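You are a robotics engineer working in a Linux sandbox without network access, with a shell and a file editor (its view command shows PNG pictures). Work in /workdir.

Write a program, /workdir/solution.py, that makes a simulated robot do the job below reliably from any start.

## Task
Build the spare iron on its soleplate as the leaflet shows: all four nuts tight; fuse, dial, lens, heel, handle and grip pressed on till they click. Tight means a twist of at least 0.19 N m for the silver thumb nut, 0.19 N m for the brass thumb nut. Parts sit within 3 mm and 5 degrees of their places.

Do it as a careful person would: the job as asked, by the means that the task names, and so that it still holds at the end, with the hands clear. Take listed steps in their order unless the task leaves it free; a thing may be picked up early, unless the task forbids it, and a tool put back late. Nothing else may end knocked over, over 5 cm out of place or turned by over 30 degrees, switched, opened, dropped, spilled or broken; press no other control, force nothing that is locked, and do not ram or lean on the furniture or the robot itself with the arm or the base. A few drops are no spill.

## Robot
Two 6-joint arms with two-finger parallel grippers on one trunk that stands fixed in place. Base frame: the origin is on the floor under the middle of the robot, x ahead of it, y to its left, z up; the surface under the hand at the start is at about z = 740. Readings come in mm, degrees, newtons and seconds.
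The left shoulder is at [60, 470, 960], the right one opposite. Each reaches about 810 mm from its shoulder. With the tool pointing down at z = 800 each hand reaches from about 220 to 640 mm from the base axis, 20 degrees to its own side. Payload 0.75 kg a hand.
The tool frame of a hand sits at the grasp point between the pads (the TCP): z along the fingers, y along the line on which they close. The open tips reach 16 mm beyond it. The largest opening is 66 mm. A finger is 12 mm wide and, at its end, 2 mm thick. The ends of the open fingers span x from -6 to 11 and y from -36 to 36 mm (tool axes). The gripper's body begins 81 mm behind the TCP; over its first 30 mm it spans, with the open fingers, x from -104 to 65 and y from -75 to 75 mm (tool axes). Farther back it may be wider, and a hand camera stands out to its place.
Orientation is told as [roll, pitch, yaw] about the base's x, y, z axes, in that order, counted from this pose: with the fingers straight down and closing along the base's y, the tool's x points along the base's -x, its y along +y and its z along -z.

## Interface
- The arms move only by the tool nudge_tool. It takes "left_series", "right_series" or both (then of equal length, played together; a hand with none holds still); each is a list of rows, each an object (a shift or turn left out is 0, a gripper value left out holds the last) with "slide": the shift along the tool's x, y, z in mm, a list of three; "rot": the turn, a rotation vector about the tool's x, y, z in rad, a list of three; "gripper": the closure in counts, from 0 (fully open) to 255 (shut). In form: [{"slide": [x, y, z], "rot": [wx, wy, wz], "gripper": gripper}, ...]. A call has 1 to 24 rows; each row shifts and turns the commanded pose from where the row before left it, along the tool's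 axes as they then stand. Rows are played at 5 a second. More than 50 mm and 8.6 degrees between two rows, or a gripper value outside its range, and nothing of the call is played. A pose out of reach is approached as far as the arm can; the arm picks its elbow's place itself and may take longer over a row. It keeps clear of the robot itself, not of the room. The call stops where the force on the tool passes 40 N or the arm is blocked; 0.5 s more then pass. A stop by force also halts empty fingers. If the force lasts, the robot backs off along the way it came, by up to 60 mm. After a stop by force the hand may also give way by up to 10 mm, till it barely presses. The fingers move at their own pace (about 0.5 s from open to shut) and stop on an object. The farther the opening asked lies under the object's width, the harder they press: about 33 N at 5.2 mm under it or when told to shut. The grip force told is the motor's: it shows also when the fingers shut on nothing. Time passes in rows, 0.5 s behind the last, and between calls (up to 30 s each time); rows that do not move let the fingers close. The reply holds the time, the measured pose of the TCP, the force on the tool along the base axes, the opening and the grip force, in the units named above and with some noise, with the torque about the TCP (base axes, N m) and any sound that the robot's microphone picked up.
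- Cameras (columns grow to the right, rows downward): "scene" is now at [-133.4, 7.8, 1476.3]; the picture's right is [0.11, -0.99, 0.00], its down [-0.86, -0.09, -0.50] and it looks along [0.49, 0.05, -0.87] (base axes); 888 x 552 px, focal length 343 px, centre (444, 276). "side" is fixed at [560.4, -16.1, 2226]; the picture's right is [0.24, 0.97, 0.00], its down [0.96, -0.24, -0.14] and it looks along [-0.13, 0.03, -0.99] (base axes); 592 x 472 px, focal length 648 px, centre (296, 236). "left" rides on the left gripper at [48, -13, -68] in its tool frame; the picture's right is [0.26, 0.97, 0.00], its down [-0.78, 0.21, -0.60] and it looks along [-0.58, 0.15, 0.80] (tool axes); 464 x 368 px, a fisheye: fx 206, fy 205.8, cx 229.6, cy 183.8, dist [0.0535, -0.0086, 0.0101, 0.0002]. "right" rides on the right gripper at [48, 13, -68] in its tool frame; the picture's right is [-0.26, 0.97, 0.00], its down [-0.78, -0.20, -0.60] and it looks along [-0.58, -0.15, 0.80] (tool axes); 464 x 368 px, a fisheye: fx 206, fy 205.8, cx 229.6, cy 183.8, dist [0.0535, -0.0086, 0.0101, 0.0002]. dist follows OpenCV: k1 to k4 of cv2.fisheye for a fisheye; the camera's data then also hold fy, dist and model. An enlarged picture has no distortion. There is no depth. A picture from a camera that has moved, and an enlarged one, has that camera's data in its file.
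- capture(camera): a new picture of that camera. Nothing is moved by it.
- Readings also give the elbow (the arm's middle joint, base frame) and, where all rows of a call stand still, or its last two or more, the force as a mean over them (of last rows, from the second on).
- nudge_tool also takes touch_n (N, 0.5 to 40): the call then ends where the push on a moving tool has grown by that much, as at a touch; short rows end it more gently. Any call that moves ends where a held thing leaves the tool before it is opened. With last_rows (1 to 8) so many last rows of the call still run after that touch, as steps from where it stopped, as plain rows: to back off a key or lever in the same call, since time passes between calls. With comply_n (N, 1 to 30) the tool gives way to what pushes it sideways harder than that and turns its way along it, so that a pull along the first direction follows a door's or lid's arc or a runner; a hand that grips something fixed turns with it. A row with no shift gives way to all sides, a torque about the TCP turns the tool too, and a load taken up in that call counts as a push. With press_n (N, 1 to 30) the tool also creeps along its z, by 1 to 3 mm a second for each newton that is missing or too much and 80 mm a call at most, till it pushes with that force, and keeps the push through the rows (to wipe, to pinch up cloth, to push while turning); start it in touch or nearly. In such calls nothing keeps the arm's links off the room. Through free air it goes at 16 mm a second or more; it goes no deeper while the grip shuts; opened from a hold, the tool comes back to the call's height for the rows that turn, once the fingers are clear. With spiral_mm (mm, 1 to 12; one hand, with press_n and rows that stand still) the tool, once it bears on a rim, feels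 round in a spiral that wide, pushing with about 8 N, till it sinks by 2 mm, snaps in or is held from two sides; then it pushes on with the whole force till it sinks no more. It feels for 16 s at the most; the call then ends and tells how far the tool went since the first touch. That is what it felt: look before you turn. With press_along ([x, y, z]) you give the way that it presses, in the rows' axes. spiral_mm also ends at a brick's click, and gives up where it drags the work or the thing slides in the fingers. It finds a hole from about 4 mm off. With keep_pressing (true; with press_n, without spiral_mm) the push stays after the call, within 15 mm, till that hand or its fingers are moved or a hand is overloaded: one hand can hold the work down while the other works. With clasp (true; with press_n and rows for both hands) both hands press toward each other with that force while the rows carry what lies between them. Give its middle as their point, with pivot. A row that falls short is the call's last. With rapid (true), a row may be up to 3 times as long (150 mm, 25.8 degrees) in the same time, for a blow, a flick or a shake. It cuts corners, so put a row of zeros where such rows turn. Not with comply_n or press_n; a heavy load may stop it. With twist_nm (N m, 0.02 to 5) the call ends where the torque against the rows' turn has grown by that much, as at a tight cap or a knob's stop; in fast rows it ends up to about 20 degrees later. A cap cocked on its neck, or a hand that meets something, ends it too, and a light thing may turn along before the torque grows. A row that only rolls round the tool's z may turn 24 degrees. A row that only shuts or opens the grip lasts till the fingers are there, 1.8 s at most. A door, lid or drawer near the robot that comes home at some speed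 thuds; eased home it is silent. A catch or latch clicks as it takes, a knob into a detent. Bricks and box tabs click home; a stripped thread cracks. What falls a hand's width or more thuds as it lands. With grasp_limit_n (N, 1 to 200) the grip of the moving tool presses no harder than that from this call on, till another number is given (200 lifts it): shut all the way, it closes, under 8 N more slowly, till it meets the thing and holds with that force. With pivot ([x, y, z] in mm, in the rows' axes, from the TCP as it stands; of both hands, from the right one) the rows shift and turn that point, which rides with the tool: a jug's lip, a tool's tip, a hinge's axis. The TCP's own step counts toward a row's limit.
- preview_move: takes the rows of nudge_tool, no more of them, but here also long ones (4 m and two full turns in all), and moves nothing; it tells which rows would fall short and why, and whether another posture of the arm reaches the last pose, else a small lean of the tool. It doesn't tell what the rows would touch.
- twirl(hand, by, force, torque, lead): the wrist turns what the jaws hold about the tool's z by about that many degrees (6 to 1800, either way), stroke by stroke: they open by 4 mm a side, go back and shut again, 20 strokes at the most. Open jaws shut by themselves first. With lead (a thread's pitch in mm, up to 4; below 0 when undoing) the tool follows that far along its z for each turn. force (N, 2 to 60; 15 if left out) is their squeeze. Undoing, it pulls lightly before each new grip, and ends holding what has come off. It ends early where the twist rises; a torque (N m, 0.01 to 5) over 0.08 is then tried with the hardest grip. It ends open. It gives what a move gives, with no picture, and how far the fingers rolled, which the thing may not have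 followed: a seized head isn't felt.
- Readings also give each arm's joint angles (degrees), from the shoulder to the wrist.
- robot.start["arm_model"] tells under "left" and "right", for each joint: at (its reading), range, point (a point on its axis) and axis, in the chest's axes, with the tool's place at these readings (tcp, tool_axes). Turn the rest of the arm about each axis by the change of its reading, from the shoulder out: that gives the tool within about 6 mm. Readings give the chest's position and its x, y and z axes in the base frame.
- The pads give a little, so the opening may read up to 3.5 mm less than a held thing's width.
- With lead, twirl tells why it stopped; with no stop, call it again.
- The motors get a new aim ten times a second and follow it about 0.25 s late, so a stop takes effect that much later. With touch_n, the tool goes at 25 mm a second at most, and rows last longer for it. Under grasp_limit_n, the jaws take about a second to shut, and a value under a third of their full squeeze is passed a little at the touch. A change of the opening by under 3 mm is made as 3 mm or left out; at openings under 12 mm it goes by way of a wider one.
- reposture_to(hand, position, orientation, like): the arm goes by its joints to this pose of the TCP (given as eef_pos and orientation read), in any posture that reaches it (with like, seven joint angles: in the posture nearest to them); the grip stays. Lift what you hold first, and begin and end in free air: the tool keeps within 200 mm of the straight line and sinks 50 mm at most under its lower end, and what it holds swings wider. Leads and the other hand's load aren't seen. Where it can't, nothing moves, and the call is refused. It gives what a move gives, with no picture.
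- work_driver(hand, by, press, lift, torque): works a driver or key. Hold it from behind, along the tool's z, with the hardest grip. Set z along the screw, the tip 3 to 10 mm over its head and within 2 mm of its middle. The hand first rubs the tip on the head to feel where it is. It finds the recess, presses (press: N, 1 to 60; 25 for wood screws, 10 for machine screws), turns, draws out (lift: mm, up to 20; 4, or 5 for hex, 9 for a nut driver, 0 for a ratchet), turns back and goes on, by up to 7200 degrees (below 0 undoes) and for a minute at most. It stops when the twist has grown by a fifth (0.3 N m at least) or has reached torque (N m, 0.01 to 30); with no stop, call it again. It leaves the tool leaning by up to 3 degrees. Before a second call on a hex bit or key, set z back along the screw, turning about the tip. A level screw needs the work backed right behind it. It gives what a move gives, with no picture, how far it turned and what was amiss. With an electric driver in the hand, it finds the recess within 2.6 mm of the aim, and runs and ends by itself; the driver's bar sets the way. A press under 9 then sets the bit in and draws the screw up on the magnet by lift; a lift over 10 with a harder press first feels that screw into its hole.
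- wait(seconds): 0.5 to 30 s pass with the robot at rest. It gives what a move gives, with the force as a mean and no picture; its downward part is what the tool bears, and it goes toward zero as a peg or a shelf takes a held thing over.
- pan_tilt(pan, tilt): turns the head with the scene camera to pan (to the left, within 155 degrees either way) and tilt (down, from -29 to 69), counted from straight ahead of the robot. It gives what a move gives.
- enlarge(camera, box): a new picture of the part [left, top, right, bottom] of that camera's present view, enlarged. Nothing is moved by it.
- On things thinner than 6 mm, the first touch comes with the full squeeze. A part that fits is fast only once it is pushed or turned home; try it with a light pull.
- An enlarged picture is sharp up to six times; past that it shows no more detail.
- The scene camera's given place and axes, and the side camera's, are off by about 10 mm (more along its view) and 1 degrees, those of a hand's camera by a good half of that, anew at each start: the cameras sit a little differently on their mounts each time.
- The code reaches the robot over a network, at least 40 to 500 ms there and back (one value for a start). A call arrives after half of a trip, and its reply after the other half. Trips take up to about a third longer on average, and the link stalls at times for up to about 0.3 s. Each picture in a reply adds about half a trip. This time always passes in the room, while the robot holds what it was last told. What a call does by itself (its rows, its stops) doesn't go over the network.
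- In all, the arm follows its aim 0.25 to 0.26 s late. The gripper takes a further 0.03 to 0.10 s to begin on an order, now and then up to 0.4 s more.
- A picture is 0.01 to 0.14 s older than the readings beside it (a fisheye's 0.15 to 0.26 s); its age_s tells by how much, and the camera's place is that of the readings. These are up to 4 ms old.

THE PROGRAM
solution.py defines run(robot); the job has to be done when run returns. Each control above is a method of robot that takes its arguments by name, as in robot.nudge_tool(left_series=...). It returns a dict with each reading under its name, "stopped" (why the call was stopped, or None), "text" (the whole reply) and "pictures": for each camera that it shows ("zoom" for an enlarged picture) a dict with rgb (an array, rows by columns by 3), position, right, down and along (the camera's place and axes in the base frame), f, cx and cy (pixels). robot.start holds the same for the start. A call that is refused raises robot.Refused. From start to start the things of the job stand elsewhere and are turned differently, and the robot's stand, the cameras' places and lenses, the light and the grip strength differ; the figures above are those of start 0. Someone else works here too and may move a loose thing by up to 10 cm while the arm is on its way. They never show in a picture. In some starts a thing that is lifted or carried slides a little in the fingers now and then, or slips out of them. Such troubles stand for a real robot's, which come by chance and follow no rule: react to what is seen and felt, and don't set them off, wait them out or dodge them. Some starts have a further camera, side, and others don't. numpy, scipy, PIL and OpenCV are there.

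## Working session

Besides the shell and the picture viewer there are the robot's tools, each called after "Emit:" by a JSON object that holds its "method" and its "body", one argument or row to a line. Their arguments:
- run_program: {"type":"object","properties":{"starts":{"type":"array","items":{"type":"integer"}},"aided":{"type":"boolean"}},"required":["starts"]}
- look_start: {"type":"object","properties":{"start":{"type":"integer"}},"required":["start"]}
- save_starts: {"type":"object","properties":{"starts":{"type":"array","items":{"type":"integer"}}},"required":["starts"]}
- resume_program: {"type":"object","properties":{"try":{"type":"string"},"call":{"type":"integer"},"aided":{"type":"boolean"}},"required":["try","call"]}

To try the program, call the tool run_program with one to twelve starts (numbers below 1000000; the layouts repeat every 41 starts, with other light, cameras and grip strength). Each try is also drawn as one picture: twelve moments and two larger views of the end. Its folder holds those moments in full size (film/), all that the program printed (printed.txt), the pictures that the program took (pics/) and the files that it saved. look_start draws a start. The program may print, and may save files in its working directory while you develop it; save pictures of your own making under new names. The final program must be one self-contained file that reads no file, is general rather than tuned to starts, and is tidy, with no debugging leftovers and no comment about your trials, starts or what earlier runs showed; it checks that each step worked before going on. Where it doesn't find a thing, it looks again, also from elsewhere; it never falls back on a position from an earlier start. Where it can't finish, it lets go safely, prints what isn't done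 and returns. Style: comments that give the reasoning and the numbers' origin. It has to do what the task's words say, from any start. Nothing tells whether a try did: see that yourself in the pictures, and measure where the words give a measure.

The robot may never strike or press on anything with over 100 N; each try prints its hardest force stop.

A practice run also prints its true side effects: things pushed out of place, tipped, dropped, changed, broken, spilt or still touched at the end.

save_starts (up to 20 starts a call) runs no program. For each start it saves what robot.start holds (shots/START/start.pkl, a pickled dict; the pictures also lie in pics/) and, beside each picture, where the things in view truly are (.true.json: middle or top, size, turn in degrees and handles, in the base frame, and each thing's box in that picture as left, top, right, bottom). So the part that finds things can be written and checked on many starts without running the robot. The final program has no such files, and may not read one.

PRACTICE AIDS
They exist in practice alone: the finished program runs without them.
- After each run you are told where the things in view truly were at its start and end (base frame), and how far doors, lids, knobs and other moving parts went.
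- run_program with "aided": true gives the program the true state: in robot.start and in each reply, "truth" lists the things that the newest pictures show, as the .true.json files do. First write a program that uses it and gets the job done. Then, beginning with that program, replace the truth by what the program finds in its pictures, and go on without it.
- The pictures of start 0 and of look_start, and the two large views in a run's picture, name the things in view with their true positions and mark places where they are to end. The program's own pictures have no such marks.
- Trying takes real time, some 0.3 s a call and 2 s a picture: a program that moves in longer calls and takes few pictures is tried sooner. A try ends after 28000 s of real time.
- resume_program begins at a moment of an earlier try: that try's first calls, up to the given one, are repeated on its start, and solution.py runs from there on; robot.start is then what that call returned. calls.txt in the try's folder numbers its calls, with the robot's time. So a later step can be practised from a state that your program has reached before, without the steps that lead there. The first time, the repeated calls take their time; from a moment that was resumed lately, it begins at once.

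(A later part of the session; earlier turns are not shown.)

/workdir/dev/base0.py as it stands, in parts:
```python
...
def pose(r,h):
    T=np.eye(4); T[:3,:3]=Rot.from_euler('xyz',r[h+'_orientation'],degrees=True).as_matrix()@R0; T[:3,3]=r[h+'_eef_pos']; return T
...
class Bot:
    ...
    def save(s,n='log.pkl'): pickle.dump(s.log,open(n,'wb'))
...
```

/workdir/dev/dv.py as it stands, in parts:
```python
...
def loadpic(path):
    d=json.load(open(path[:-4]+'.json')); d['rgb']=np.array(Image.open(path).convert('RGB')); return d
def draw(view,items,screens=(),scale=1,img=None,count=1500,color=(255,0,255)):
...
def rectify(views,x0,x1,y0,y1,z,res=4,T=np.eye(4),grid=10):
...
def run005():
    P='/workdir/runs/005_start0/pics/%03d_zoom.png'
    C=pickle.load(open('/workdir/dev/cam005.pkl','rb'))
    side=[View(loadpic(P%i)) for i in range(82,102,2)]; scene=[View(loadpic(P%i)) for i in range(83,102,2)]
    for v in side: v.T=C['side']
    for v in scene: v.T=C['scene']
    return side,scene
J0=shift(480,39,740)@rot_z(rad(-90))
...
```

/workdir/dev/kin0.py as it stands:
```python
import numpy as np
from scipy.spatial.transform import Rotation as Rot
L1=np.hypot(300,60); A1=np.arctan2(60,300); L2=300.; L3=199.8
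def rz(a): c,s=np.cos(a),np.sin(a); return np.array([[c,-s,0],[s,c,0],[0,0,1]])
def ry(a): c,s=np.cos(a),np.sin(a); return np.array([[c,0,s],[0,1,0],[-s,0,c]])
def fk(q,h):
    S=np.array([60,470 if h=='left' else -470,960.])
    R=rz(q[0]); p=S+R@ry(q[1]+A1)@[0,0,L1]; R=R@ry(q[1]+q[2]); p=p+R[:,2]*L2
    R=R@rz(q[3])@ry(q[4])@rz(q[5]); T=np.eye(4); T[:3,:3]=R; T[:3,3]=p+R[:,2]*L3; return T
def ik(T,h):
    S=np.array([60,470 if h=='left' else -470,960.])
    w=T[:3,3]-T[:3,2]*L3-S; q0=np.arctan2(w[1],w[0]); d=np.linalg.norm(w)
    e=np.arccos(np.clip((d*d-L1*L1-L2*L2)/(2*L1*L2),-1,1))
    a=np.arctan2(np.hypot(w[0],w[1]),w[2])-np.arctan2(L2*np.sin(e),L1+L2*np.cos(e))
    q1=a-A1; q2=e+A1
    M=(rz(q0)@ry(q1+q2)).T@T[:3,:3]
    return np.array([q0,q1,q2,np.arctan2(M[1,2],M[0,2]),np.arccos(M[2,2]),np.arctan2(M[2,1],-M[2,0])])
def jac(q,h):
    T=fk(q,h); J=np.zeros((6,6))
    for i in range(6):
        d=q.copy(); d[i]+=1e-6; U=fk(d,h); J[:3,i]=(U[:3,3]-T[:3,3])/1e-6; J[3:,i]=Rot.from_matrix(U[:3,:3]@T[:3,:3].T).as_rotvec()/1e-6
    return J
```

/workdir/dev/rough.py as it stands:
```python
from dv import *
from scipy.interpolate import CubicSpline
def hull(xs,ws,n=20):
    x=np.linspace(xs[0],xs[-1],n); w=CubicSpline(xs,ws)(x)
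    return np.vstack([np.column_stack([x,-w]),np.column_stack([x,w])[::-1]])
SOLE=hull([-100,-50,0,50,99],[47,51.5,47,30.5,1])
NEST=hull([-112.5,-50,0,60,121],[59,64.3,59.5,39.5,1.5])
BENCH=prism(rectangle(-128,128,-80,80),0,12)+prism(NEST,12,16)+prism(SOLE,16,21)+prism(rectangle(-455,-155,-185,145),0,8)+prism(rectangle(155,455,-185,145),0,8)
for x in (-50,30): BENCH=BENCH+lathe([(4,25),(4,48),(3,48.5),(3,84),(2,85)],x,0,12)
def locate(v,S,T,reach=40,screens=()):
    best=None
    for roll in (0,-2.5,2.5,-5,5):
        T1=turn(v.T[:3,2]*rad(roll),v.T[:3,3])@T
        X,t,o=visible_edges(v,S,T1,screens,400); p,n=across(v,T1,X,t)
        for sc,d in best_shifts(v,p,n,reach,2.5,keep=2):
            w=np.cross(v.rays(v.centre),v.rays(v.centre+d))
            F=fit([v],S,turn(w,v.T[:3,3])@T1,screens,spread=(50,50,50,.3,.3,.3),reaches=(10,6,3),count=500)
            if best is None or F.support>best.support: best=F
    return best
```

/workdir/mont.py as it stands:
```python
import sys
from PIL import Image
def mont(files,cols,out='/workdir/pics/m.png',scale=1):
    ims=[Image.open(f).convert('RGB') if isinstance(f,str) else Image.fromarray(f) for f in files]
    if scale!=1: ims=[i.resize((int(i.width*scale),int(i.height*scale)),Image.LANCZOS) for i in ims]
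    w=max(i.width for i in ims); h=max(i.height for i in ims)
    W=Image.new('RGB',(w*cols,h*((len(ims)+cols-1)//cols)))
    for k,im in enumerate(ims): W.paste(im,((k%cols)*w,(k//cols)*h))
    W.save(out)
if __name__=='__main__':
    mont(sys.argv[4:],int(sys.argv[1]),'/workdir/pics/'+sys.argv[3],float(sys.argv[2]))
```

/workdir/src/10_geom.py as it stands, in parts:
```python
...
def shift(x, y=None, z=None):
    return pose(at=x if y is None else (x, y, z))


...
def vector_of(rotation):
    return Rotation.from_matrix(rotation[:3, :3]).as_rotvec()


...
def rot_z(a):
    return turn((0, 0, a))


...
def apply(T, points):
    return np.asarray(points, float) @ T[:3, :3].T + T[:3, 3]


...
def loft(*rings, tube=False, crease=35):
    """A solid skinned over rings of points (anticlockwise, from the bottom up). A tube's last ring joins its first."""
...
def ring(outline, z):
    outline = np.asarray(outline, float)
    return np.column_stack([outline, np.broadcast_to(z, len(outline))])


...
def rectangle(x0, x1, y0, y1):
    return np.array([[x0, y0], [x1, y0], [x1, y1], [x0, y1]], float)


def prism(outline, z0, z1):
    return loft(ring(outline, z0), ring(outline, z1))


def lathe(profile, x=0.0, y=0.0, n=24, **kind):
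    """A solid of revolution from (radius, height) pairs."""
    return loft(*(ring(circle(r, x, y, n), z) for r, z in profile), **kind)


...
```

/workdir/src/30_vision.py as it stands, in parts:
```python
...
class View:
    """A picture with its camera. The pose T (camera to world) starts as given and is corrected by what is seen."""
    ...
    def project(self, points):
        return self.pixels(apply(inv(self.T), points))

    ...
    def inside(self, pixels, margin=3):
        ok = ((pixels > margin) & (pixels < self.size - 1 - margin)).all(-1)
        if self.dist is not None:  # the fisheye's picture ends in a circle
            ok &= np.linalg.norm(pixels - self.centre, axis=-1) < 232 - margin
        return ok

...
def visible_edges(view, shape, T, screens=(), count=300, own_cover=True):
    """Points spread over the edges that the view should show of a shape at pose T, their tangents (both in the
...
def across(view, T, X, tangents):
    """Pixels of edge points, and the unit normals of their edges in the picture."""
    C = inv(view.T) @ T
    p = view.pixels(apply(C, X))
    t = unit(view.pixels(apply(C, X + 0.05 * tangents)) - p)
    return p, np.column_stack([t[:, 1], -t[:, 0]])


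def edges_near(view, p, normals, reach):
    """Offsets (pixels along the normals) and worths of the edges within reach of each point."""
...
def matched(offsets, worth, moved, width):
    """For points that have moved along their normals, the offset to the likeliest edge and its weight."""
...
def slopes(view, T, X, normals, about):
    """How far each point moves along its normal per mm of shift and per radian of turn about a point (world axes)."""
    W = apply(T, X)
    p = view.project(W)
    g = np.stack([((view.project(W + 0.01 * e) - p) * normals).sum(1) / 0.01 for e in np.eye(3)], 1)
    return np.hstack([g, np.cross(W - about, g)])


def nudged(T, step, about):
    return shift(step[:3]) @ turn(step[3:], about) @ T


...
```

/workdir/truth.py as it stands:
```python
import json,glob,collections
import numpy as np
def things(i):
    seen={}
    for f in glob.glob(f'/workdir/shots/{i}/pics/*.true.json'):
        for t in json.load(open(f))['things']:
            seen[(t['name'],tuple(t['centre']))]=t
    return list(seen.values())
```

View /workdir/pics/c2.png

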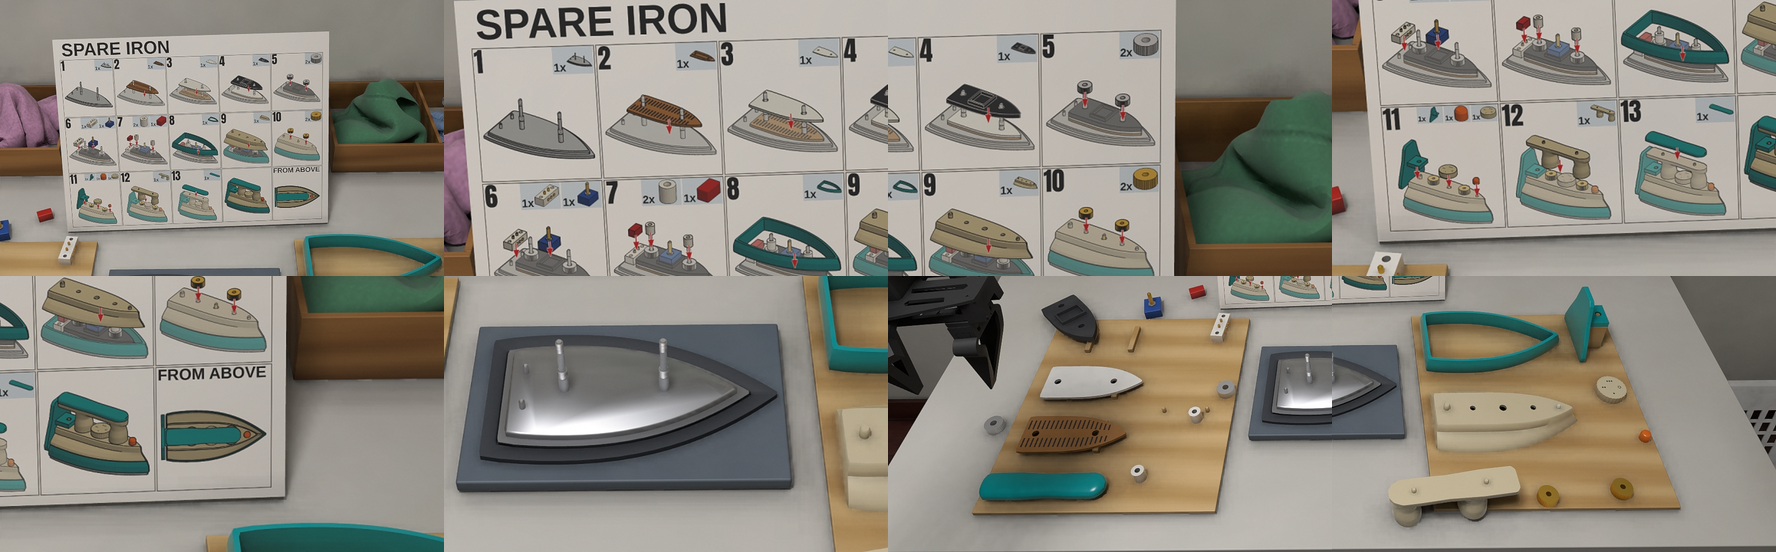

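```bash
cd /workdir/dev; cat > a1.py <<'EOF'
import pickle,numpy as np
from kin0 import *
from base0 import pose
np.set_printoptions(suppress=True,precision=2,linewidth=200)
L=pickle.load(open('../runs/005_start0/log.pkl','rb'))
rows=[]
for e in L:
    r=e['r']
    if 'left_eef_pos' not in r: continue
    for h in ('left','right'):
        q=ik(pose(r,h),h); qc=ik(e['cmd'][h],h); J=jac(q,h); J[:3]/=1000
        tau=J.T@np.r_[r[h+'_force'],r[h+'_torque']]
        rows.append((h,e['tag'],np.degrees(q),np.degrees(qc-q),tau))
for h,t,q,d,tau in rows:
    if h=='left': print(t[:8].ljust(8),q.round(0),d,tau)
D=np.array([r[3] for r in rows]); T=np.array([r[4] for r in rows])
for i in range(6): print(i,np.polyfit(np.radians(D[:,i]),T[:,i],1),np.corrcoef(D[:,i],T[:,i])[0,1])
print(L[3]['r']['text'])
EOF
python3 a1.py | tail -62; python3 -c "
import sys; sys.path.insert(0,'..')
from truth import things
import numpy as np
out=[]
for i in range(40):
    t=[t for t in things(i) if 'insul' in t['name']][0]; x,y=t['centre'][0]-10,t['centre'][1]-360
    out.append((i,int(x),int(y),int(t['yaw']),int(t['centre'][2]),int(np.hypot(x-60,y-470)),int(np.hypot(x-60,y+470))))
print(out)"
```

```text
         [-46.  43.  59.   0.  59.  -1.] [ 0.08 -1.51  0.52  0.2  -0.4   0.07] [-0.37 -1.91 -4.14 -0.1  -2.67  0.  ]
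         [-46.  43.  60.   0.  59.  -1.] [ 0.17 -1.85  0.56  0.17 -0.41  0.17] [-0.3  -0.7  -3.95  0.01 -2.98  0.03]
         [-46.  42.  61.   0.  59.  -1.] [ 0.08 -1.98  0.71  0.2  -0.54  0.07] [-0.04 -1.1  -4.64  0.03 -3.39  0.03]
         [-46.  42.  61.   0.  59.  -1.] [-0.01 -1.75  0.26  0.24 -0.31 -0.03] [-0.25  1.15 -0.79 -0.01 -1.1   0.03]
         [-46.  42.  61.   0.  59.  -1.] [-0.08 -1.52 -0.13  0.26 -0.05 -0.11] [ 0.59  2.81  2.44  0.14  0.84 -0.  ]
         [-46.  42.  60.   0.  59.  -1.] [-0.16 -1.3  -0.02  0.29 -0.08 -0.2 ] [0.37 2.7  2.8  0.15 1.16 0.02]
         [-46.  42.  60.   0.  59.  -1.] [-0.19 -1.2  -0.1   0.3  -0.1  -0.23] [0.7  2.52 2.74 0.2  1.21 0.  ]
         [-46.  42.  60.   0.  59.  -1.] [-0.25 -0.78 -0.29  0.43 -0.02 -0.35] [ 0.68  2.54  3.12  0.17  1.53 -0.01]
         [-46.  42.  59.   0.  59.  -2.] [-0.2  -0.46 -0.32  0.37 -0.01 -0.18] [ 0.05  2.07  3.09 -0.05  1.7  -0.05]
         [-46.  42.  58.   0.  60.  -2.] [-0.21 -0.15 -0.07  0.36 -0.16 -0.19] [0.18 1.28 3.18 0.01 2.12 0.01]
         [-47.  42.  58.   0.  60.  -2.] [-0.15  0.26 -0.36  0.33  0.01 -0.12] [ 0.57  1.45  3.71  0.1   2.54 -0.01]
         [-47.  43.  57.   0.  61.  -2.] [-0.14  0.3   0.13  0.32 -0.21 -0.11] [0.25 1.77 4.48 0.08 3.14 0.05]
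         [-47.  43.  57.   0.  61.  -2.] [ 0.02 -0.08  0.82  0.26 -0.53  0.07] [-0.45 -1.07 -0.57 -0.15 -0.05 -0.03]
         [-47.  43.  57.   0.  60.  -2.] [ 0.05 -0.37  0.86  0.29 -0.58 -0.01] [-0.23 -1.7  -2.65 -0.05 -1.5  -0.  ]
         [-47.  43.  58.   0.  60.  -2.] [ 0.22 -0.76  0.84  0.12 -0.58  0.24] [-0.29 -1.86 -3.21 -0.06 -1.91  0.01]
         [-47.  43.  58.   0.  60.  -2.] [ 0.13 -0.79  0.65  0.16 -0.46  0.14] [ 0.28 -1.94 -3.46  0.11 -2.14 -0.  ]
         [-47.  43.  58.   0.  60.  -2.] [ 0.13 -0.85  0.56  0.16 -0.3   0.13] [-0.06  0.98  0.41  0.   -0.12 -0.01]
         [-47.  43.  58.   0.  60.  -2.] [ 0.07 -0.88  0.41  0.18 -0.12  0.08] [ 0.16 -0.3  -1.66  0.1  -1.39  0.01]
         [-47.  43.  58.   0.  60.  -2.] [ 0.02 -0.91  0.25  0.2   0.07  0.02] [ 0.25  0.09 -0.93  0.14 -0.99  0.05]
         [-47.  43.  58.   0.  60.  -2.] [ 0.04 -0.97  0.    0.2   0.07  0.05] [-0.34  0.67 -0.08 -0.04 -0.48  0.03]
         [-47.  43.  58.   0.  61.  -2.] [ 0.01 -1.09 -0.02  0.22 -0.08  0.01] [0.16 2.69 3.26 0.08 1.65 0.02]
         [-47.  43.  58.   0.  61.  -2.] [ 0.01 -1.05  0.16  0.23 -0.3  -0.  ] [-0.27  1.97  1.78 -0.02  0.69  0.06]
         [-47.  43.  58.   0.  61.  -2.] [ 0.01 -0.96  0.2   0.22 -0.33 -0.  ] [-0.41  1.5   1.34 -0.09  0.58  0.  ]
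         [-47.  43.  58.   0.  61.  -2.] [ 0.01 -0.91  0.31  0.22 -0.49 -0.  ] [-0.01 -0.8  -1.98  0.05 -1.26 -0.01]
         [-47.  43.  58.   0.  60.  -2.] [ 0.03 -0.85  0.4   0.21 -0.34  0.02] [-0.02 -1.42 -2.66  0.01 -1.62 -0.  ]
         [-47.  43.  58.   0.  60.  -2.] [ 0.02 -0.75  0.61  0.2  -0.45  0.01] [-0.46 -2.44 -3.59 -0.1  -2.02  0.02]
         [-47.  43.  58.   0.  60.  -2.] [ 0.   -0.58  0.5   0.21 -0.51 -0.01] [-0.13 -1.16 -2.82 -0.01 -1.86  0.  ]
         [-46.  42.  58.   0.  60.  -2.] [-0.01 -0.47  0.62  0.21 -0.65 -0.02] [-0.51 -1.45 -2.25 -0.12 -1.23 -0.02]
         [-46.  43.  58.   0.  59.  -2.] [-0.01 -0.47  0.72  0.21 -0.65 -0.02] [-0.03 -1.29 -2.37  0.03 -1.39 -0.  ]
         [-46.  43.  59.   0.  59.  -2.] [-0.01 -0.34  0.76  0.21 -0.62 -0.02] [ 0.33 -1.96 -2.93  0.16 -1.61  0.04]
         [-46.  43.  59.   0.  59.  -2.] [-0.01 -0.45  0.54  0.2  -0.28 -0.02] [ 0.06 -0.01  0.03  0.07 -0.02  0.06]
         [-47.  43.  59.   0.  59.  -2.] [ 0.   -0.55  0.34  0.21 -0.19 -0.01] [0.09 0.67 1.05 0.06 0.51 0.01]
         [-47.  43.  58.   0.  60.  -2.] [ 0.01 -0.68  0.21  0.21 -0.13  0.  ] [-0.01  0.59  0.47  0.03  0.02  0.  ]
         [-11. -31. 115.  -1.  95. -11.] [-0.83 -0.25 -0.11  0.95  0.75 -0.84] [-0.09 -0.15 -1.91 -0.21 -1.26 -0.04]
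pt       [-11. -31. 115.  -1.  96. -11.] [-1.31 -0.06 -0.18  0.95  0.62 -1.22] [-0.1  -0.05 -1.33 -0.14 -0.97  0.  ]
0 [ 0.03 -0.  ] 0.0008355939610838141
1 [14.93  0.25] 0.14081940760052133
2 [-185.27   -0.03] -0.5125033657093767
3 [-0.64  0.01] -0.04564598992348271
4 [ 4.7  -0.39] 0.01606201981430089
5 [1.2  0.01] 0.26077845409286915
clock: 4.4
left_eef_pos: [338.6, 103.7, 1010.3]
left_orientation: [0.7, 0.4, 0.0]
left_force: [-1.7, 2.5, -1.5]
left_torque: [0.0, -0.08, 0.01]
left_width: 65.9
left_finger_force: 0.1
left_joint angles: [52.8, 21.1, 0.0, 70.6, 0.0, 89.2, 52.7]
left_elbow: [158.8, 339.9, 1219.0]
right_eef_pos: [252.9, -428.8, 1080.2]
right_orientation: [0.4, -0.1, 0.1]
right_force: [7.7, 0.9, 4.3]
right_torque: [0.01, -0.31, -0.06]
right_width: 65.9
right_finger_force: 0.0
right_joint angles: [11.6, -30.6, 0.0, 114.6, 0.4, 95.9, 11.6]
right_elbow: [-39.9, -490.9, 1248.1]
right joints allow a turn about the tool's z of: [160.0, -180.0]
chest position: [-0.1, -0.1, 960.0]
chest axes: [[1.0, 0.0, 0.0], [0.0, 1.0, 0.0], [0.0, 0.0, 1.0]]
head pan, tilt: [6.1, 60.2]
[(0, 480, 39, -90, 758, 601, 659), (1, 480, 89, -90, 758, 567, 699), (2, 530, -11, -90, 758, 672, 656), (3, 472, 40, -90, 758, 595, 655), (4, 507, 146, -89, 758, 552, 761), (5, 480, 39, -90, 758, 601, 659), (6, 480, 89, -90, 758, 567, 699), (7, 467, 151, -87, 758, 517, 742), (8, 480, -61, -90, 758, 677, 586), (9, 530, -11, -90, 758, 672, 656), (10, 530, -12, -90, 758, 673, 656), (11, 530, -111, -90, 758, 747, 591), (12, 480, 38, -90, 758, 602, 659), (13, 480, 38, -90, 758, 602, 659), (14, 530, -11, -90, 758, 672, 656), (15, 530, 89, -90, 758, 605, 730), (16, 480, 38, -90, 758, 602, 659), (17, 480, 89, -90, 758, 567, 699), (18, 530, 38, -90, 758, 638, 692), (19, 480, -61, -90, 758, 677, 586), (20, 530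, 39, -90, 758, 637, 692), (21, 512, -13, -92, 758, 661, 642), (22, 530, -11, -90, 758, 672, 656), (23, 530, 39, -90, 758, 637, 692), (24, 530, -11, -90, 758, 672, 656), (25, 530, -12, -90, 758, 673, 656), (26, 530, -11, -90, 758, 672, 656), (27, 480, 139, -90, 758, 534, 739), (28, 530, -11, -90, 758, 672, 656), (29, 480, -11, -90, 758, 638, 622), (30, 473, 93, -89, 758, 559, 698), (31, 480, 39, -90, 758, 601, 659), (32, 461, 152, -84, 758, 511, 740), (33, 530, -11, -90, 758, 672, 656), (34, 480, 39, -90, 758, 601, 659), (35, 580, 89, -90, 758, 644, 763), (36, 480, -11, -90, 758, 638, 622), (37, 529, -12, -90, 758, 672, 655), (38, 471, -69, -90, 758, 677, 574), (39, 530, -11, -90, 758, 672, 656)]
```

```bash
cd /workdir/dev; cat > a2.py <<'EOF'
from rough import *
side,scene=run005()
a=rectify(side,-135,135,-85,85,21,res=6,T=J0,grid=0)
v=[v for v in scene if v.inside(v.project(apply(J0,[0,0,20])))][0]
Image.fromarray(np.vstack([a[:,:1620],cv2.resize(v.rgb,(1620,1007),interpolation=cv2.INTER_CUBIC)[100:900]])).save('../pics/b1.png')
EOF
python3 a2.py; cat e2.py
```

```text
def run(robot):
    b=Bot(robot)
    tr=robot.start['truth']
    for h in b.cmd: b.cmd[h][:3,:3]=R0
    for h,s in (('left',1),('right',-1)):
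        b.go(h,mk([230,520*s,1050]))
    b.rec('pt',robot.pan_tilt(pan=0,tilt=50))
    sc=b.cap('scene','scene')
    tr=b.r['truth']; pickle.dump(tr,open('truth.pkl','wb'))
    e=np.array([t for t in tr if 'element' in t['name']][0]['centre']); J=np.array([e[0]+100,e[1]-375,760])
    c=proj(sc,J+[-20,30,0])
    for dy in (-46,46):
        for dx in (-222,-74,74,222):
            if abs(dx)>100 and False: continue
            b.zoom('scene',[c[0]+dx-74,c[1]+dy-46,c[0]+dx+74,c[1]+dy+46],'survey')
    for h,s in (('left',1),('right',-1)):
        S=np.array([60,470*s])
        for P,lean,daz in ((J+[-90,330*s,130],0,0),(J+[0,250*s,110],15,0),(J+[-30,40*s,100],30,0),(J+[0,20*s,85],40,15*s),(J+[-20,40*s,100],35,-25*s)):
            d=P[:2]-S; az=np.degrees(np.arctan2(d[1],d[0]))
            while np.linalg.norm((lambda T:T[:3,3]-200*T[:3,2])(mk(P,az+daz,lean))-[*S,960])>592: P=P-[*(d/np.linalg.norm(d)*5),0]
            b.go(h,mk(P,az+daz,lean),hold=3)
            b.cap(h,'hand')
        b.go(h,mk([230,520*s,1050]))
    b.save()
```

View /workdir/pics/b1.png

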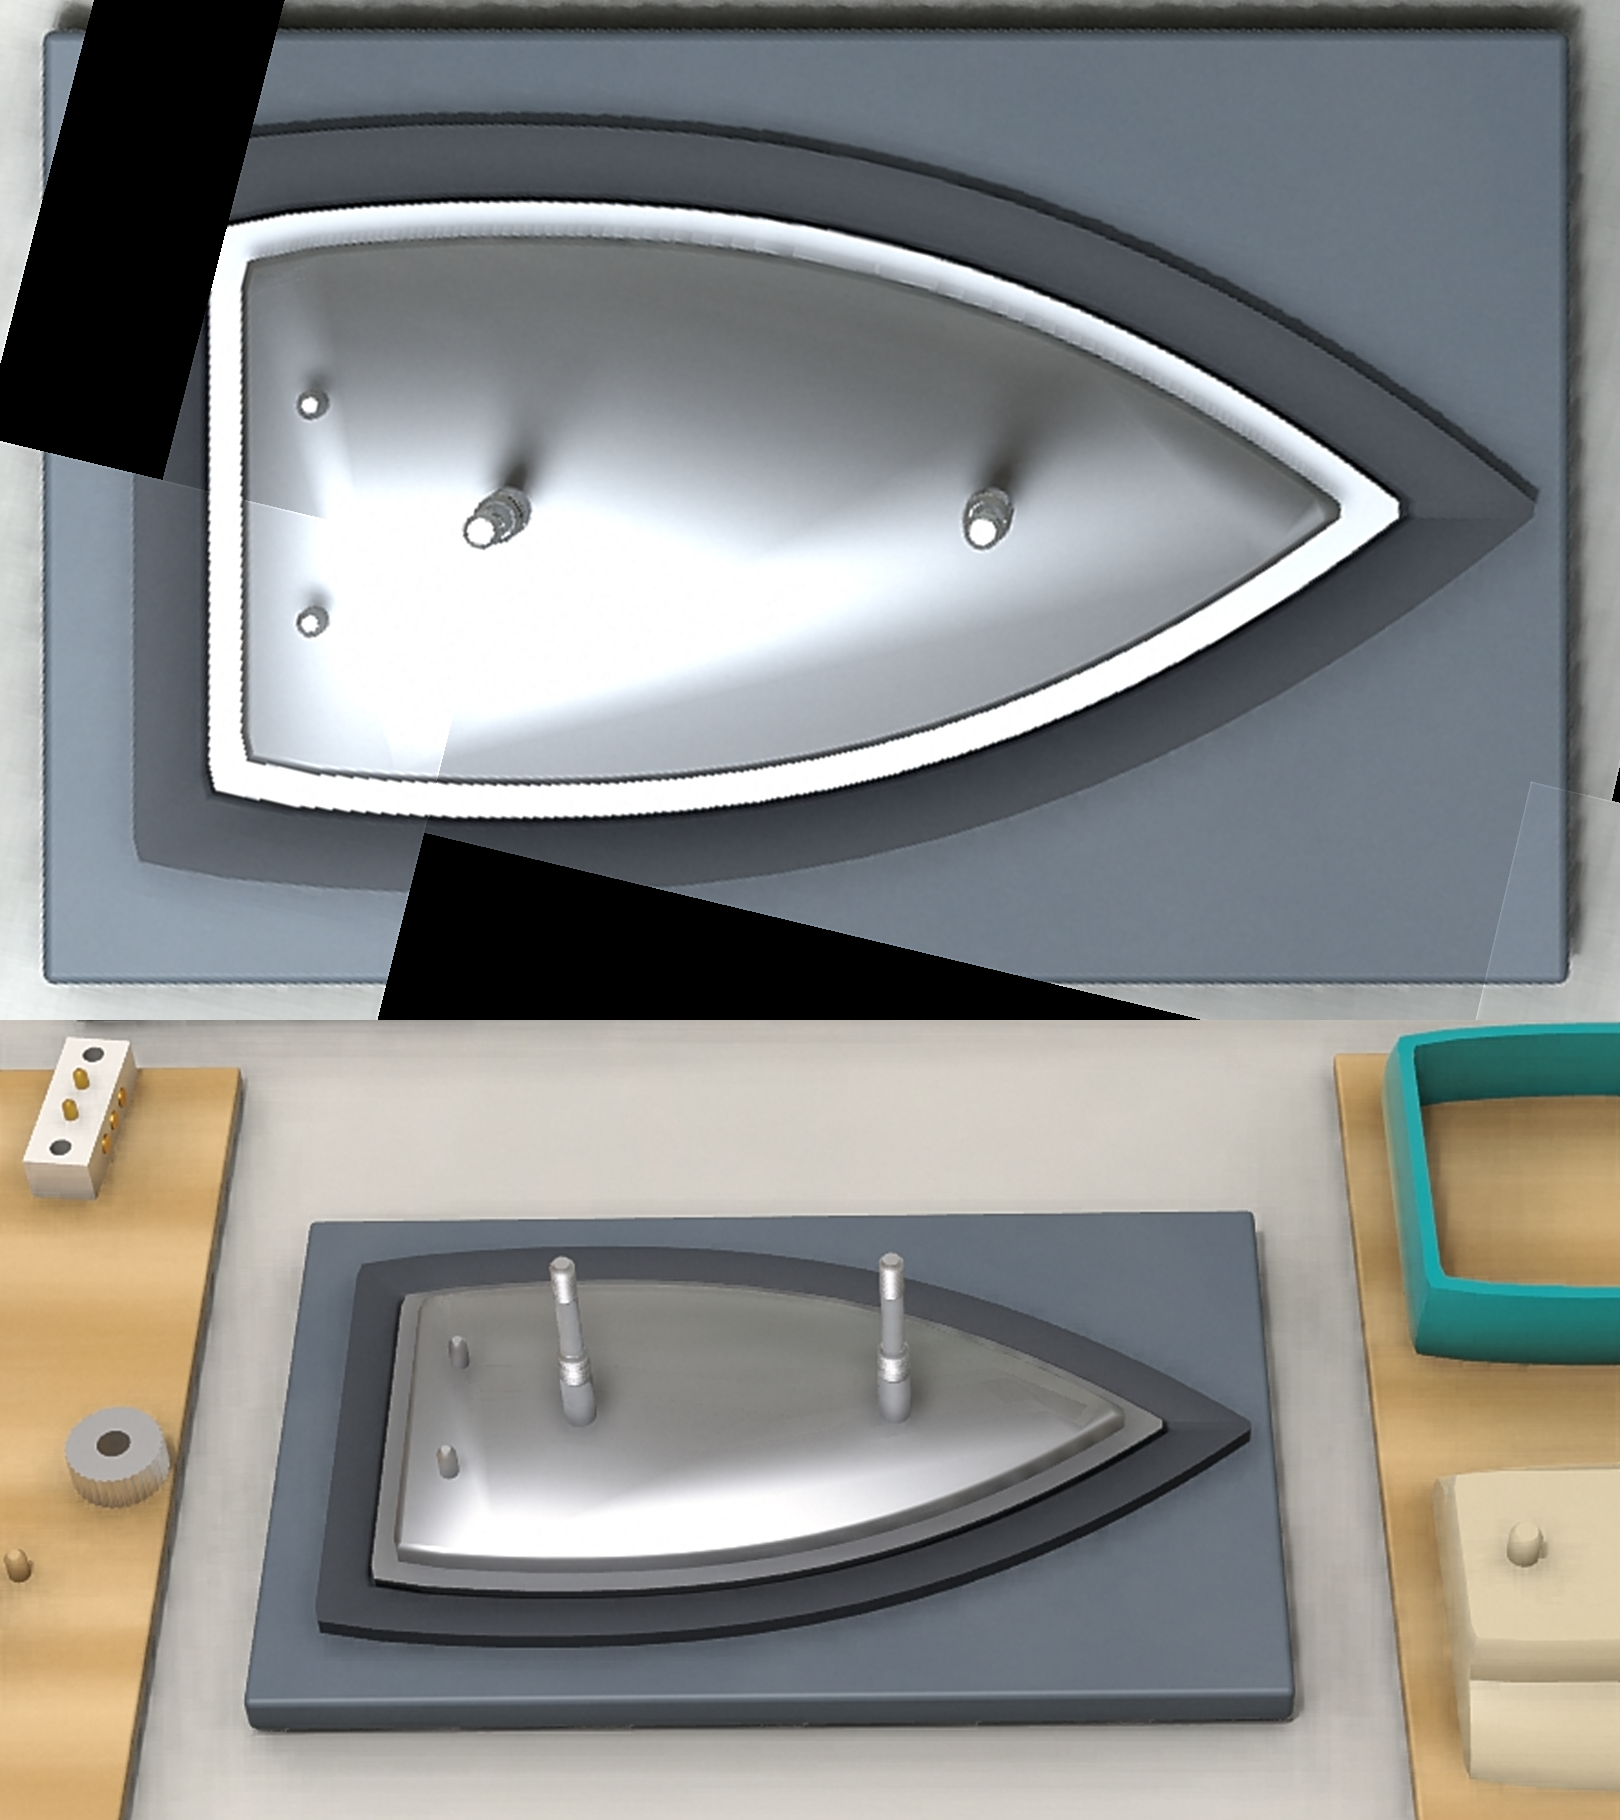

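```bash
cd /workdir/dev; cat > mf.py <<'EOF'
from dv import *
def hull(x0,x1,widths,n=17):
    t=np.linspace(0,1,n); w=np.polyval(np.polyfit(np.linspace(0,1,len(widths)),widths,len(widths)-1),t); x=x0+(x1-x0)*t
    return np.vstack([np.column_stack([x,-w]),np.column_stack([x,w])[::-1]])
def modelfit(make,P,free,groups,reaches=(6,4,3,3,2,2),count=600,sig=2.0,verbose=True):
    """groups: dicts with views,T,screens,spread"""
    P=dict(P); P0=dict(P)
    for g in groups: g.setdefault('prior',g['T'].copy())
    n=len(free)
    for reach in reaches:
        S=make(P); dE=[]
        for k in free:
            Q=dict(P); Q[k]+=0.01; dE.append((make(Q).ends-S.ends)/0.01)
        dE=np.array(dE).reshape(n,*S.ends.shape); N=n+6*len(groups)
        H=np.zeros((N,N)); b=np.zeros(N); sup=[]
        e0=S.ends[:,0]; ed=S.ends[:,1]-e0; el=(ed*ed).sum(1)+1e-12
        for gi,g in enumerate(groups):
            T=g['T']; about=apply(T,S.middle); idx=np.r_[np.arange(n),n+6*gi+np.arange(6)]; ws=[]
            for v in g['views']:
                X,t,o=visible_edges(v,S,T,g.get('screens',()),count)
                if not len(X): continue
                p,nr=across(v,T,X,t)
                mag=float(np.clip(v.f[0]/np.linalg.norm(apply(T,X)-v.T[:3,3],axis=1).mean()/4,1,3))
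                r=int(round(reach*mag)); off,wo=edges_near(v,p,nr,r)
                gap,w=matched(off,wo,np.zeros(len(p)),max(r*.5,1)); ws.append(w)
                fr=np.clip(((X[:,None]-e0)*ed).sum(2)/el,0,1); d=np.linalg.norm(e0+fr[...,None]*ed-X[:,None],axis=2); e=d.argmin(1); fr=fr[np.arange(len(e)),e]
                J=slopes(v,T,X,nr,about); dX=dE[:,e,0]*(1-fr)[None,:,None]+dE[:,e,1]*fr[None,:,None]
                J=np.hstack([np.einsum('kij,ij->ik',dX@T[:3,:3].T,J[:,:3]),J]); w=w*.25/mag**2
                H[np.ix_(idx,idx)]+=J.T@(J*w[:,None]); b[idx]+=J.T@(gap*w)
            K=1/np.square(g.get('spread',(20,20,20,.2,.2,.2))); j=idx[n:]
            H[j,j]+=K; b[j]-=K*np.r_[about-apply(g['prior'],S.middle),vector_of(T[:3,:3]@g['prior'][:3,:3].T)]
            g['support']=float(np.concatenate(ws).mean()) if ws else 0; sup.append(g['support'])
        i=np.arange(n); H[i,i]+=1/sig**2; b[:n]-=np.array([P[k]-P0[k] for k in free])/sig**2
        x=np.linalg.solve(H,b)
        for k,d in zip(free,x): P[k]+=d
        for gi,g in enumerate(groups): g['T']=nudged(g['T'],x[n+6*gi:n+6*gi+6],apply(g['T'],S.middle))
    sd=np.sqrt(np.diag(np.linalg.inv(H)))
    if verbose: print('support',np.round(sup,2)); print(' '.join('%s=%.2f(%.2f)'%(k,P[k],s) for k,s in zip(free,sd)))
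    return P
EOF
cat > a3.py <<'EOF'
from mf import *
import rough
# locate bench in all hand views of 006 and 008
def fingers(side,w=66):
    S=None
    for s in (1,-1):
        R=[ring(rectangle(x0,x1,*sorted((s*(w/2-2),s*(w/2+t)))),z) for z,x0,x1,t in ((-80,-35,35,25),(-52,-35,35,24),(20,-10,12,6))]
        S=loft(*R) if S is None else S+loft(*R)
    return S
def camtool(side):
    s=1 if side=='left' else -1
    u,_,vt=np.linalg.svd(np.array([[.26*s,.97,0],[-.78,.21*s,-.6],[-.58,.15*s,.8]]).T); return pose(u@vt,(48,-13*s,-68))
if __name__=='__main__':
  out=[]
  for st in range(6):
    L=pickle.load(open(f'../runs/006_start{st}/log.pkl','rb')); tr=pickle.load(open(f'../runs/006_start{st}/truth.pkl','rb'))
    t=[t for t in tr if 'insul' in t['name']][0]; a=rad(t['yaw']); J=shift(t['centre'][0],t['centre'][1],740)@rot_z(a)@shift(360,-10,0)
    last=None
    for e in L:
        if 'left_eef_pos' in e['r']: last=e['r']
        if e['tag']=='hand':
            h=list(e['r']['pictures'])[0]; v=View(e['r']['pictures'][h])
            scr=[(fingers(h),v.T@inv(camtool(h)))]
            F=rough.locate(v,rough.BENCH,J,40,scr); print(st,h,round(F.support,2),F.count)
            out.append(dict(st=st,h=h,pic=e['r']['pictures'][h],T=F.T,J=J,sup=F.support,r={k:v for k,v in last.items() if k.startswith(h)}))
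  pickle.dump(out,open('hand006.pkl','wb'))
EOF
python3 a3.py | awk '{printf "%s | ",$0} NR%10==0{print ""}'
```

```text
0 left 0.7 161 | 0 left 0.6 342 | 0 left 0.58 421 | 0 left 0.46 429 | 0 left 0.49 433 | 0 right 0.59 113 | 0 right 0.53 252 | 0 right 0.61 394 | 0 right 0.49 409 | 0 right 0.61 390 | 
1 left 0.67 215 | 1 left 0.65 332 | 1 left 0.61 417 | 1 left 0.53 430 | 1 left 0.51 391 | 1 right 0.53 106 | 1 right 0.45 221 | 1 right 0.5 376 | 1 right 0.4 392 | 1 right 0.41 368 | 
2 left 0.73 101 | 2 left 0.67 253 | 2 left 0.58 400 | 2 left 0.41 407 | 2 left 0.45 381 | 2 right 0.54 148 | 2 right 0.52 276 | 2 right 0.62 380 | 2 right 0.41 409 | 2 right 0.59 387 | 
3 left 0.56 123 | 3 left 0.64 274 | 3 left 0.44 403 | 3 left 0.38 420 | 3 left 0.46 412 | 3 right 0.54 112 | 3 right 0.45 257 | 3 right 0.63 398 | 3 right 0.45 418 | 3 right 0.52 405 | 
4 left 0.5 261 | 4 left 0.57 380 | 4 left 0.33 419 | 4 left 0.32 439 | 4 left 0.35 428 | 4 right 0.55 118 | 4 right 0.63 134 | 4 right 0.53 402 | 4 right 0.47 400 | 4 right 0.54 426 | 
5 left 0.69 122 | 5 left 0.65 280 | 5 left 0.53 397 | 5 left 0.44 418 | 5 left 0.51 411 | 5 right 0.56 101 | 5 right 0.51 185 | 5 right 0.63 364 | 5 right 0.46 379 | 5 right 0.39 372 | 
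```

```bash
cd /workdir/dev; cat > a4.py <<'EOF'
from mf import *
from a3 import fingers,camtool
import rough
def bench(P):
    g=P.get
    S=prism(rectangle(g('jx0'),g('jx1'),-g('jy'),g('jy')),0,g('jz'))
    S=S+prism(hull(g('nx0'),g('nx1'),[g('n%d'%i) for i in range(5)]),g('jz'),g('nz'))
    S=S+prism(hull(g('sx0'),g('sx1'),[g('s%d'%i) for i in range(5)]),g('nz'),g('sz'))
    S=S+prism(hull(g('tx0'),g('tx1'),[g('t%d'%i) for i in range(5)]),g('sz'),g('tz'))
    S=S+prism(rectangle(-g('bx1'),-g('bx0'),g('by0'),g('by1')),0,g('bz'))+prism(rectangle(g('bx0'),g('bx1'),g('by0'),g('by1')),0,g('bz'))
    for x in (-50,30): S=S+lathe([(g('r0'),g('tz')),(g('r0'),g('z1')),(g('r1'),g('z2')),(g('r1'),g('z3')),(g('r2'),g('z4'))],x,0,16)
    for y in (-g('py'),g('py')): S=S+lathe([(g('pr'),g('tz')),(g('pr'),g('pz')-2),(g('pr')-1,g('pz'))],g('px'),y,12)
    return S
P=dict(jx0=-128,jx1=128,jy=80,jz=12,nx0=-112.5,nx1=121,n0=59,n1=64.3,n2=58.5,n3=38.5,n4=1.5,nz=16,sx0=-100,sx1=99,s0=47,s1=51.5,s2=47,s3=30.5,s4=1.5,sz=19,
 tx0=-94,tx1=88,t0=42,t1=46,t2=42,t3=27,t4=1,tz=24,bx0=155,bx1=455,by0=-185,by1=145,bz=8,r0=4,r1=3,r2=1.8,z1=47,z2=48.5,z3=82,z4=84,py=18,px=-83,pr=2.5,pz=34)
if __name__=='__main__':
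    D=pickle.load(open('hand006.pkl','rb'))
    G=[]
    for d in D:
        v=View(d['pic']); G.append(dict(views=[v],T=d['T'],screens=[(fingers(d['h']),v.T@inv(camtool(d['h'])))]))
    H=[]
    for i in (68,73,79):
        vs=[View(loadpic('../runs/008_start0/pics/%03d_%s.png'%(i+k,n))) for k,n in ((0,'left'),(1,'zoom'))]; scr=[(fingers('left'),vs[0].T@inv(camtool('left')))]
        F=rough.locate(vs[0],rough.BENCH,J0,40,scr); H.append(dict(views=vs,T=F.T,screens=scr))
    side,scene=run005()
    H+=[dict(views=side,T=J0.copy()),dict(views=scene,T=J0.copy())]
    free=[k for k in P if k not in('bx1',)]
    for it in range(2): P=modelfit(bench,P,free,G+H,reaches=(4,3,3,2,2,2),count=500)
    pickle.dump(P,open('benchP.pkl','wb'))
    for d,g in zip(D,G): d['T']=g['T']; d['sup']=g['support']
    pickle.dump(D,open('hand006.pkl','wb'))
    S=bench(P)
    mont([draw(g['views'][k],[(S,g['T'])],g['screens'],scale=1.3,count=1200) for k in (0,1) for g in H[:3]],3,'../pics/b2.png')
EOF
time python3 a4.py
```

```text
support [0.61 0.57 0.45 0.43 0.62 0.48 0.45 0.66 0.59 0.56 0.57 0.63 0.66 0.71 0.62 0.46 0.29 0.46 0.36 0.3  0.68 0.56 0.65 0.44 0.58 0.43 0.45 0.66 0.33 0.55 0.46 0.51 0.3  0.27 0.28 0.42 0.36 0.68 0.53
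 0.51 0.41 0.4  0.19 0.17 0.28 0.49 0.57 0.54 0.32 0.52 0.65 0.53 0.35 0.5  0.61 0.49 0.38 0.7  0.56 0.32 0.52 0.6  0.49 0.59 0.61]
jx0=-127.90(0.10) jx1=127.61(0.10) jy=79.62(0.05) jz=12.43(0.10) nx0=-112.62(0.08) nx1=121.22(0.40) n0=59.40(0.25) n1=64.28(0.09) n2=59.03(0.09) n3=39.28(0.16) n4=1.21(0.38) nz=18.17(0.10) sx0=-99.78(0.08) sx1=98.29(0.44) s0=47.34(0.24) s1=51.13(0.09) s2=47.07(0.09) s3=31.47(0.17) s4=1.22(0.37) sz=18.63(0.11) tx0=-94.13(0.08) tx1=88.50(0.51) t0=41.96(0.22) t1=45.67(0.09) t2=41.91(0.11) t3=27.41(0.20) t4=0.84(0.41) tz=24.51(0.11) bx0=154.82(0.03) by0=-185.07(0.07) by1=144.44(0.05) bz=6.79(0.08) r0=3.92(0.06) r1=2.82(0.04) r2=1.53(0.25) z1=46.81(0.91) z2=48.92(1.60) z3=81.65(0.37) z4=83.61(0.30) py=17.97(0.12) px=-81.94(0.12) pr=2.30(0.08) pz=34.03(0.28)
support [0.59 0.59 0.68 0.49 0.62 0.48 0.48 0.68 0.6  0.63 0.6  0.66 0.67 0.71 0.62 0.46 0.29 0.57 0.53 0.3  0.66 0.65 0.67 0.68 0.59 0.43 0.47 0.66 0.36 0.62 0.47 0.52 0.3  0.29 0.28 0.44 0.52 0.69 0.59
 0.62 0.41 0.44 0.2  0.19 0.31 0.49 0.58 0.55 0.41 0.57 0.66 0.54 0.4  0.49 0.62 0.48 0.39 0.7  0.55 0.34 0.54 0.62 0.54 0.63 0.62]
jx0=-128.26(0.08) jx1=127.44(0.10) jy=79.62(0.05) jz=12.52(0.10) nx0=-112.58(0.08) nx1=121.17(0.43) n0=59.31(0.25) n1=64.16(0.09) n2=58.99(0.09) n3=39.33(0.17) n4=1.19(0.40) nz=18.44(0.10) sx0=-99.72(0.07) sx1=98.21(0.34) s0=47.33(0.23) s1=51.02(0.09) s2=47.09(0.09) s3=31.54(0.13) s4=1.31(0.29) sz=18.64(0.10) tx0=-94.06(0.08) tx1=89.02(0.46) t0=41.94(0.21) t1=45.66(0.09) t2=41.84(0.10) t3=27.50(0.18) t4=0.52(0.39) tz=24.72(0.10) bx0=154.83(0.03) by0=-184.98(0.06) by1=144.44(0.05) bz=6.75(0.08) r0=3.94(0.06) r1=2.83(0.04) r2=1.87(0.14) z1=47.71(0.87) z2=49.15(1.82) z3=81.87(0.43) z4=83.35(0.17) py=17.99(0.12) px=-81.79(0.11) pr=2.29(0.08) pz=34.33(0.28)
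real	0m37.662s
user	1m2.285s
sys	0m1.103s
```

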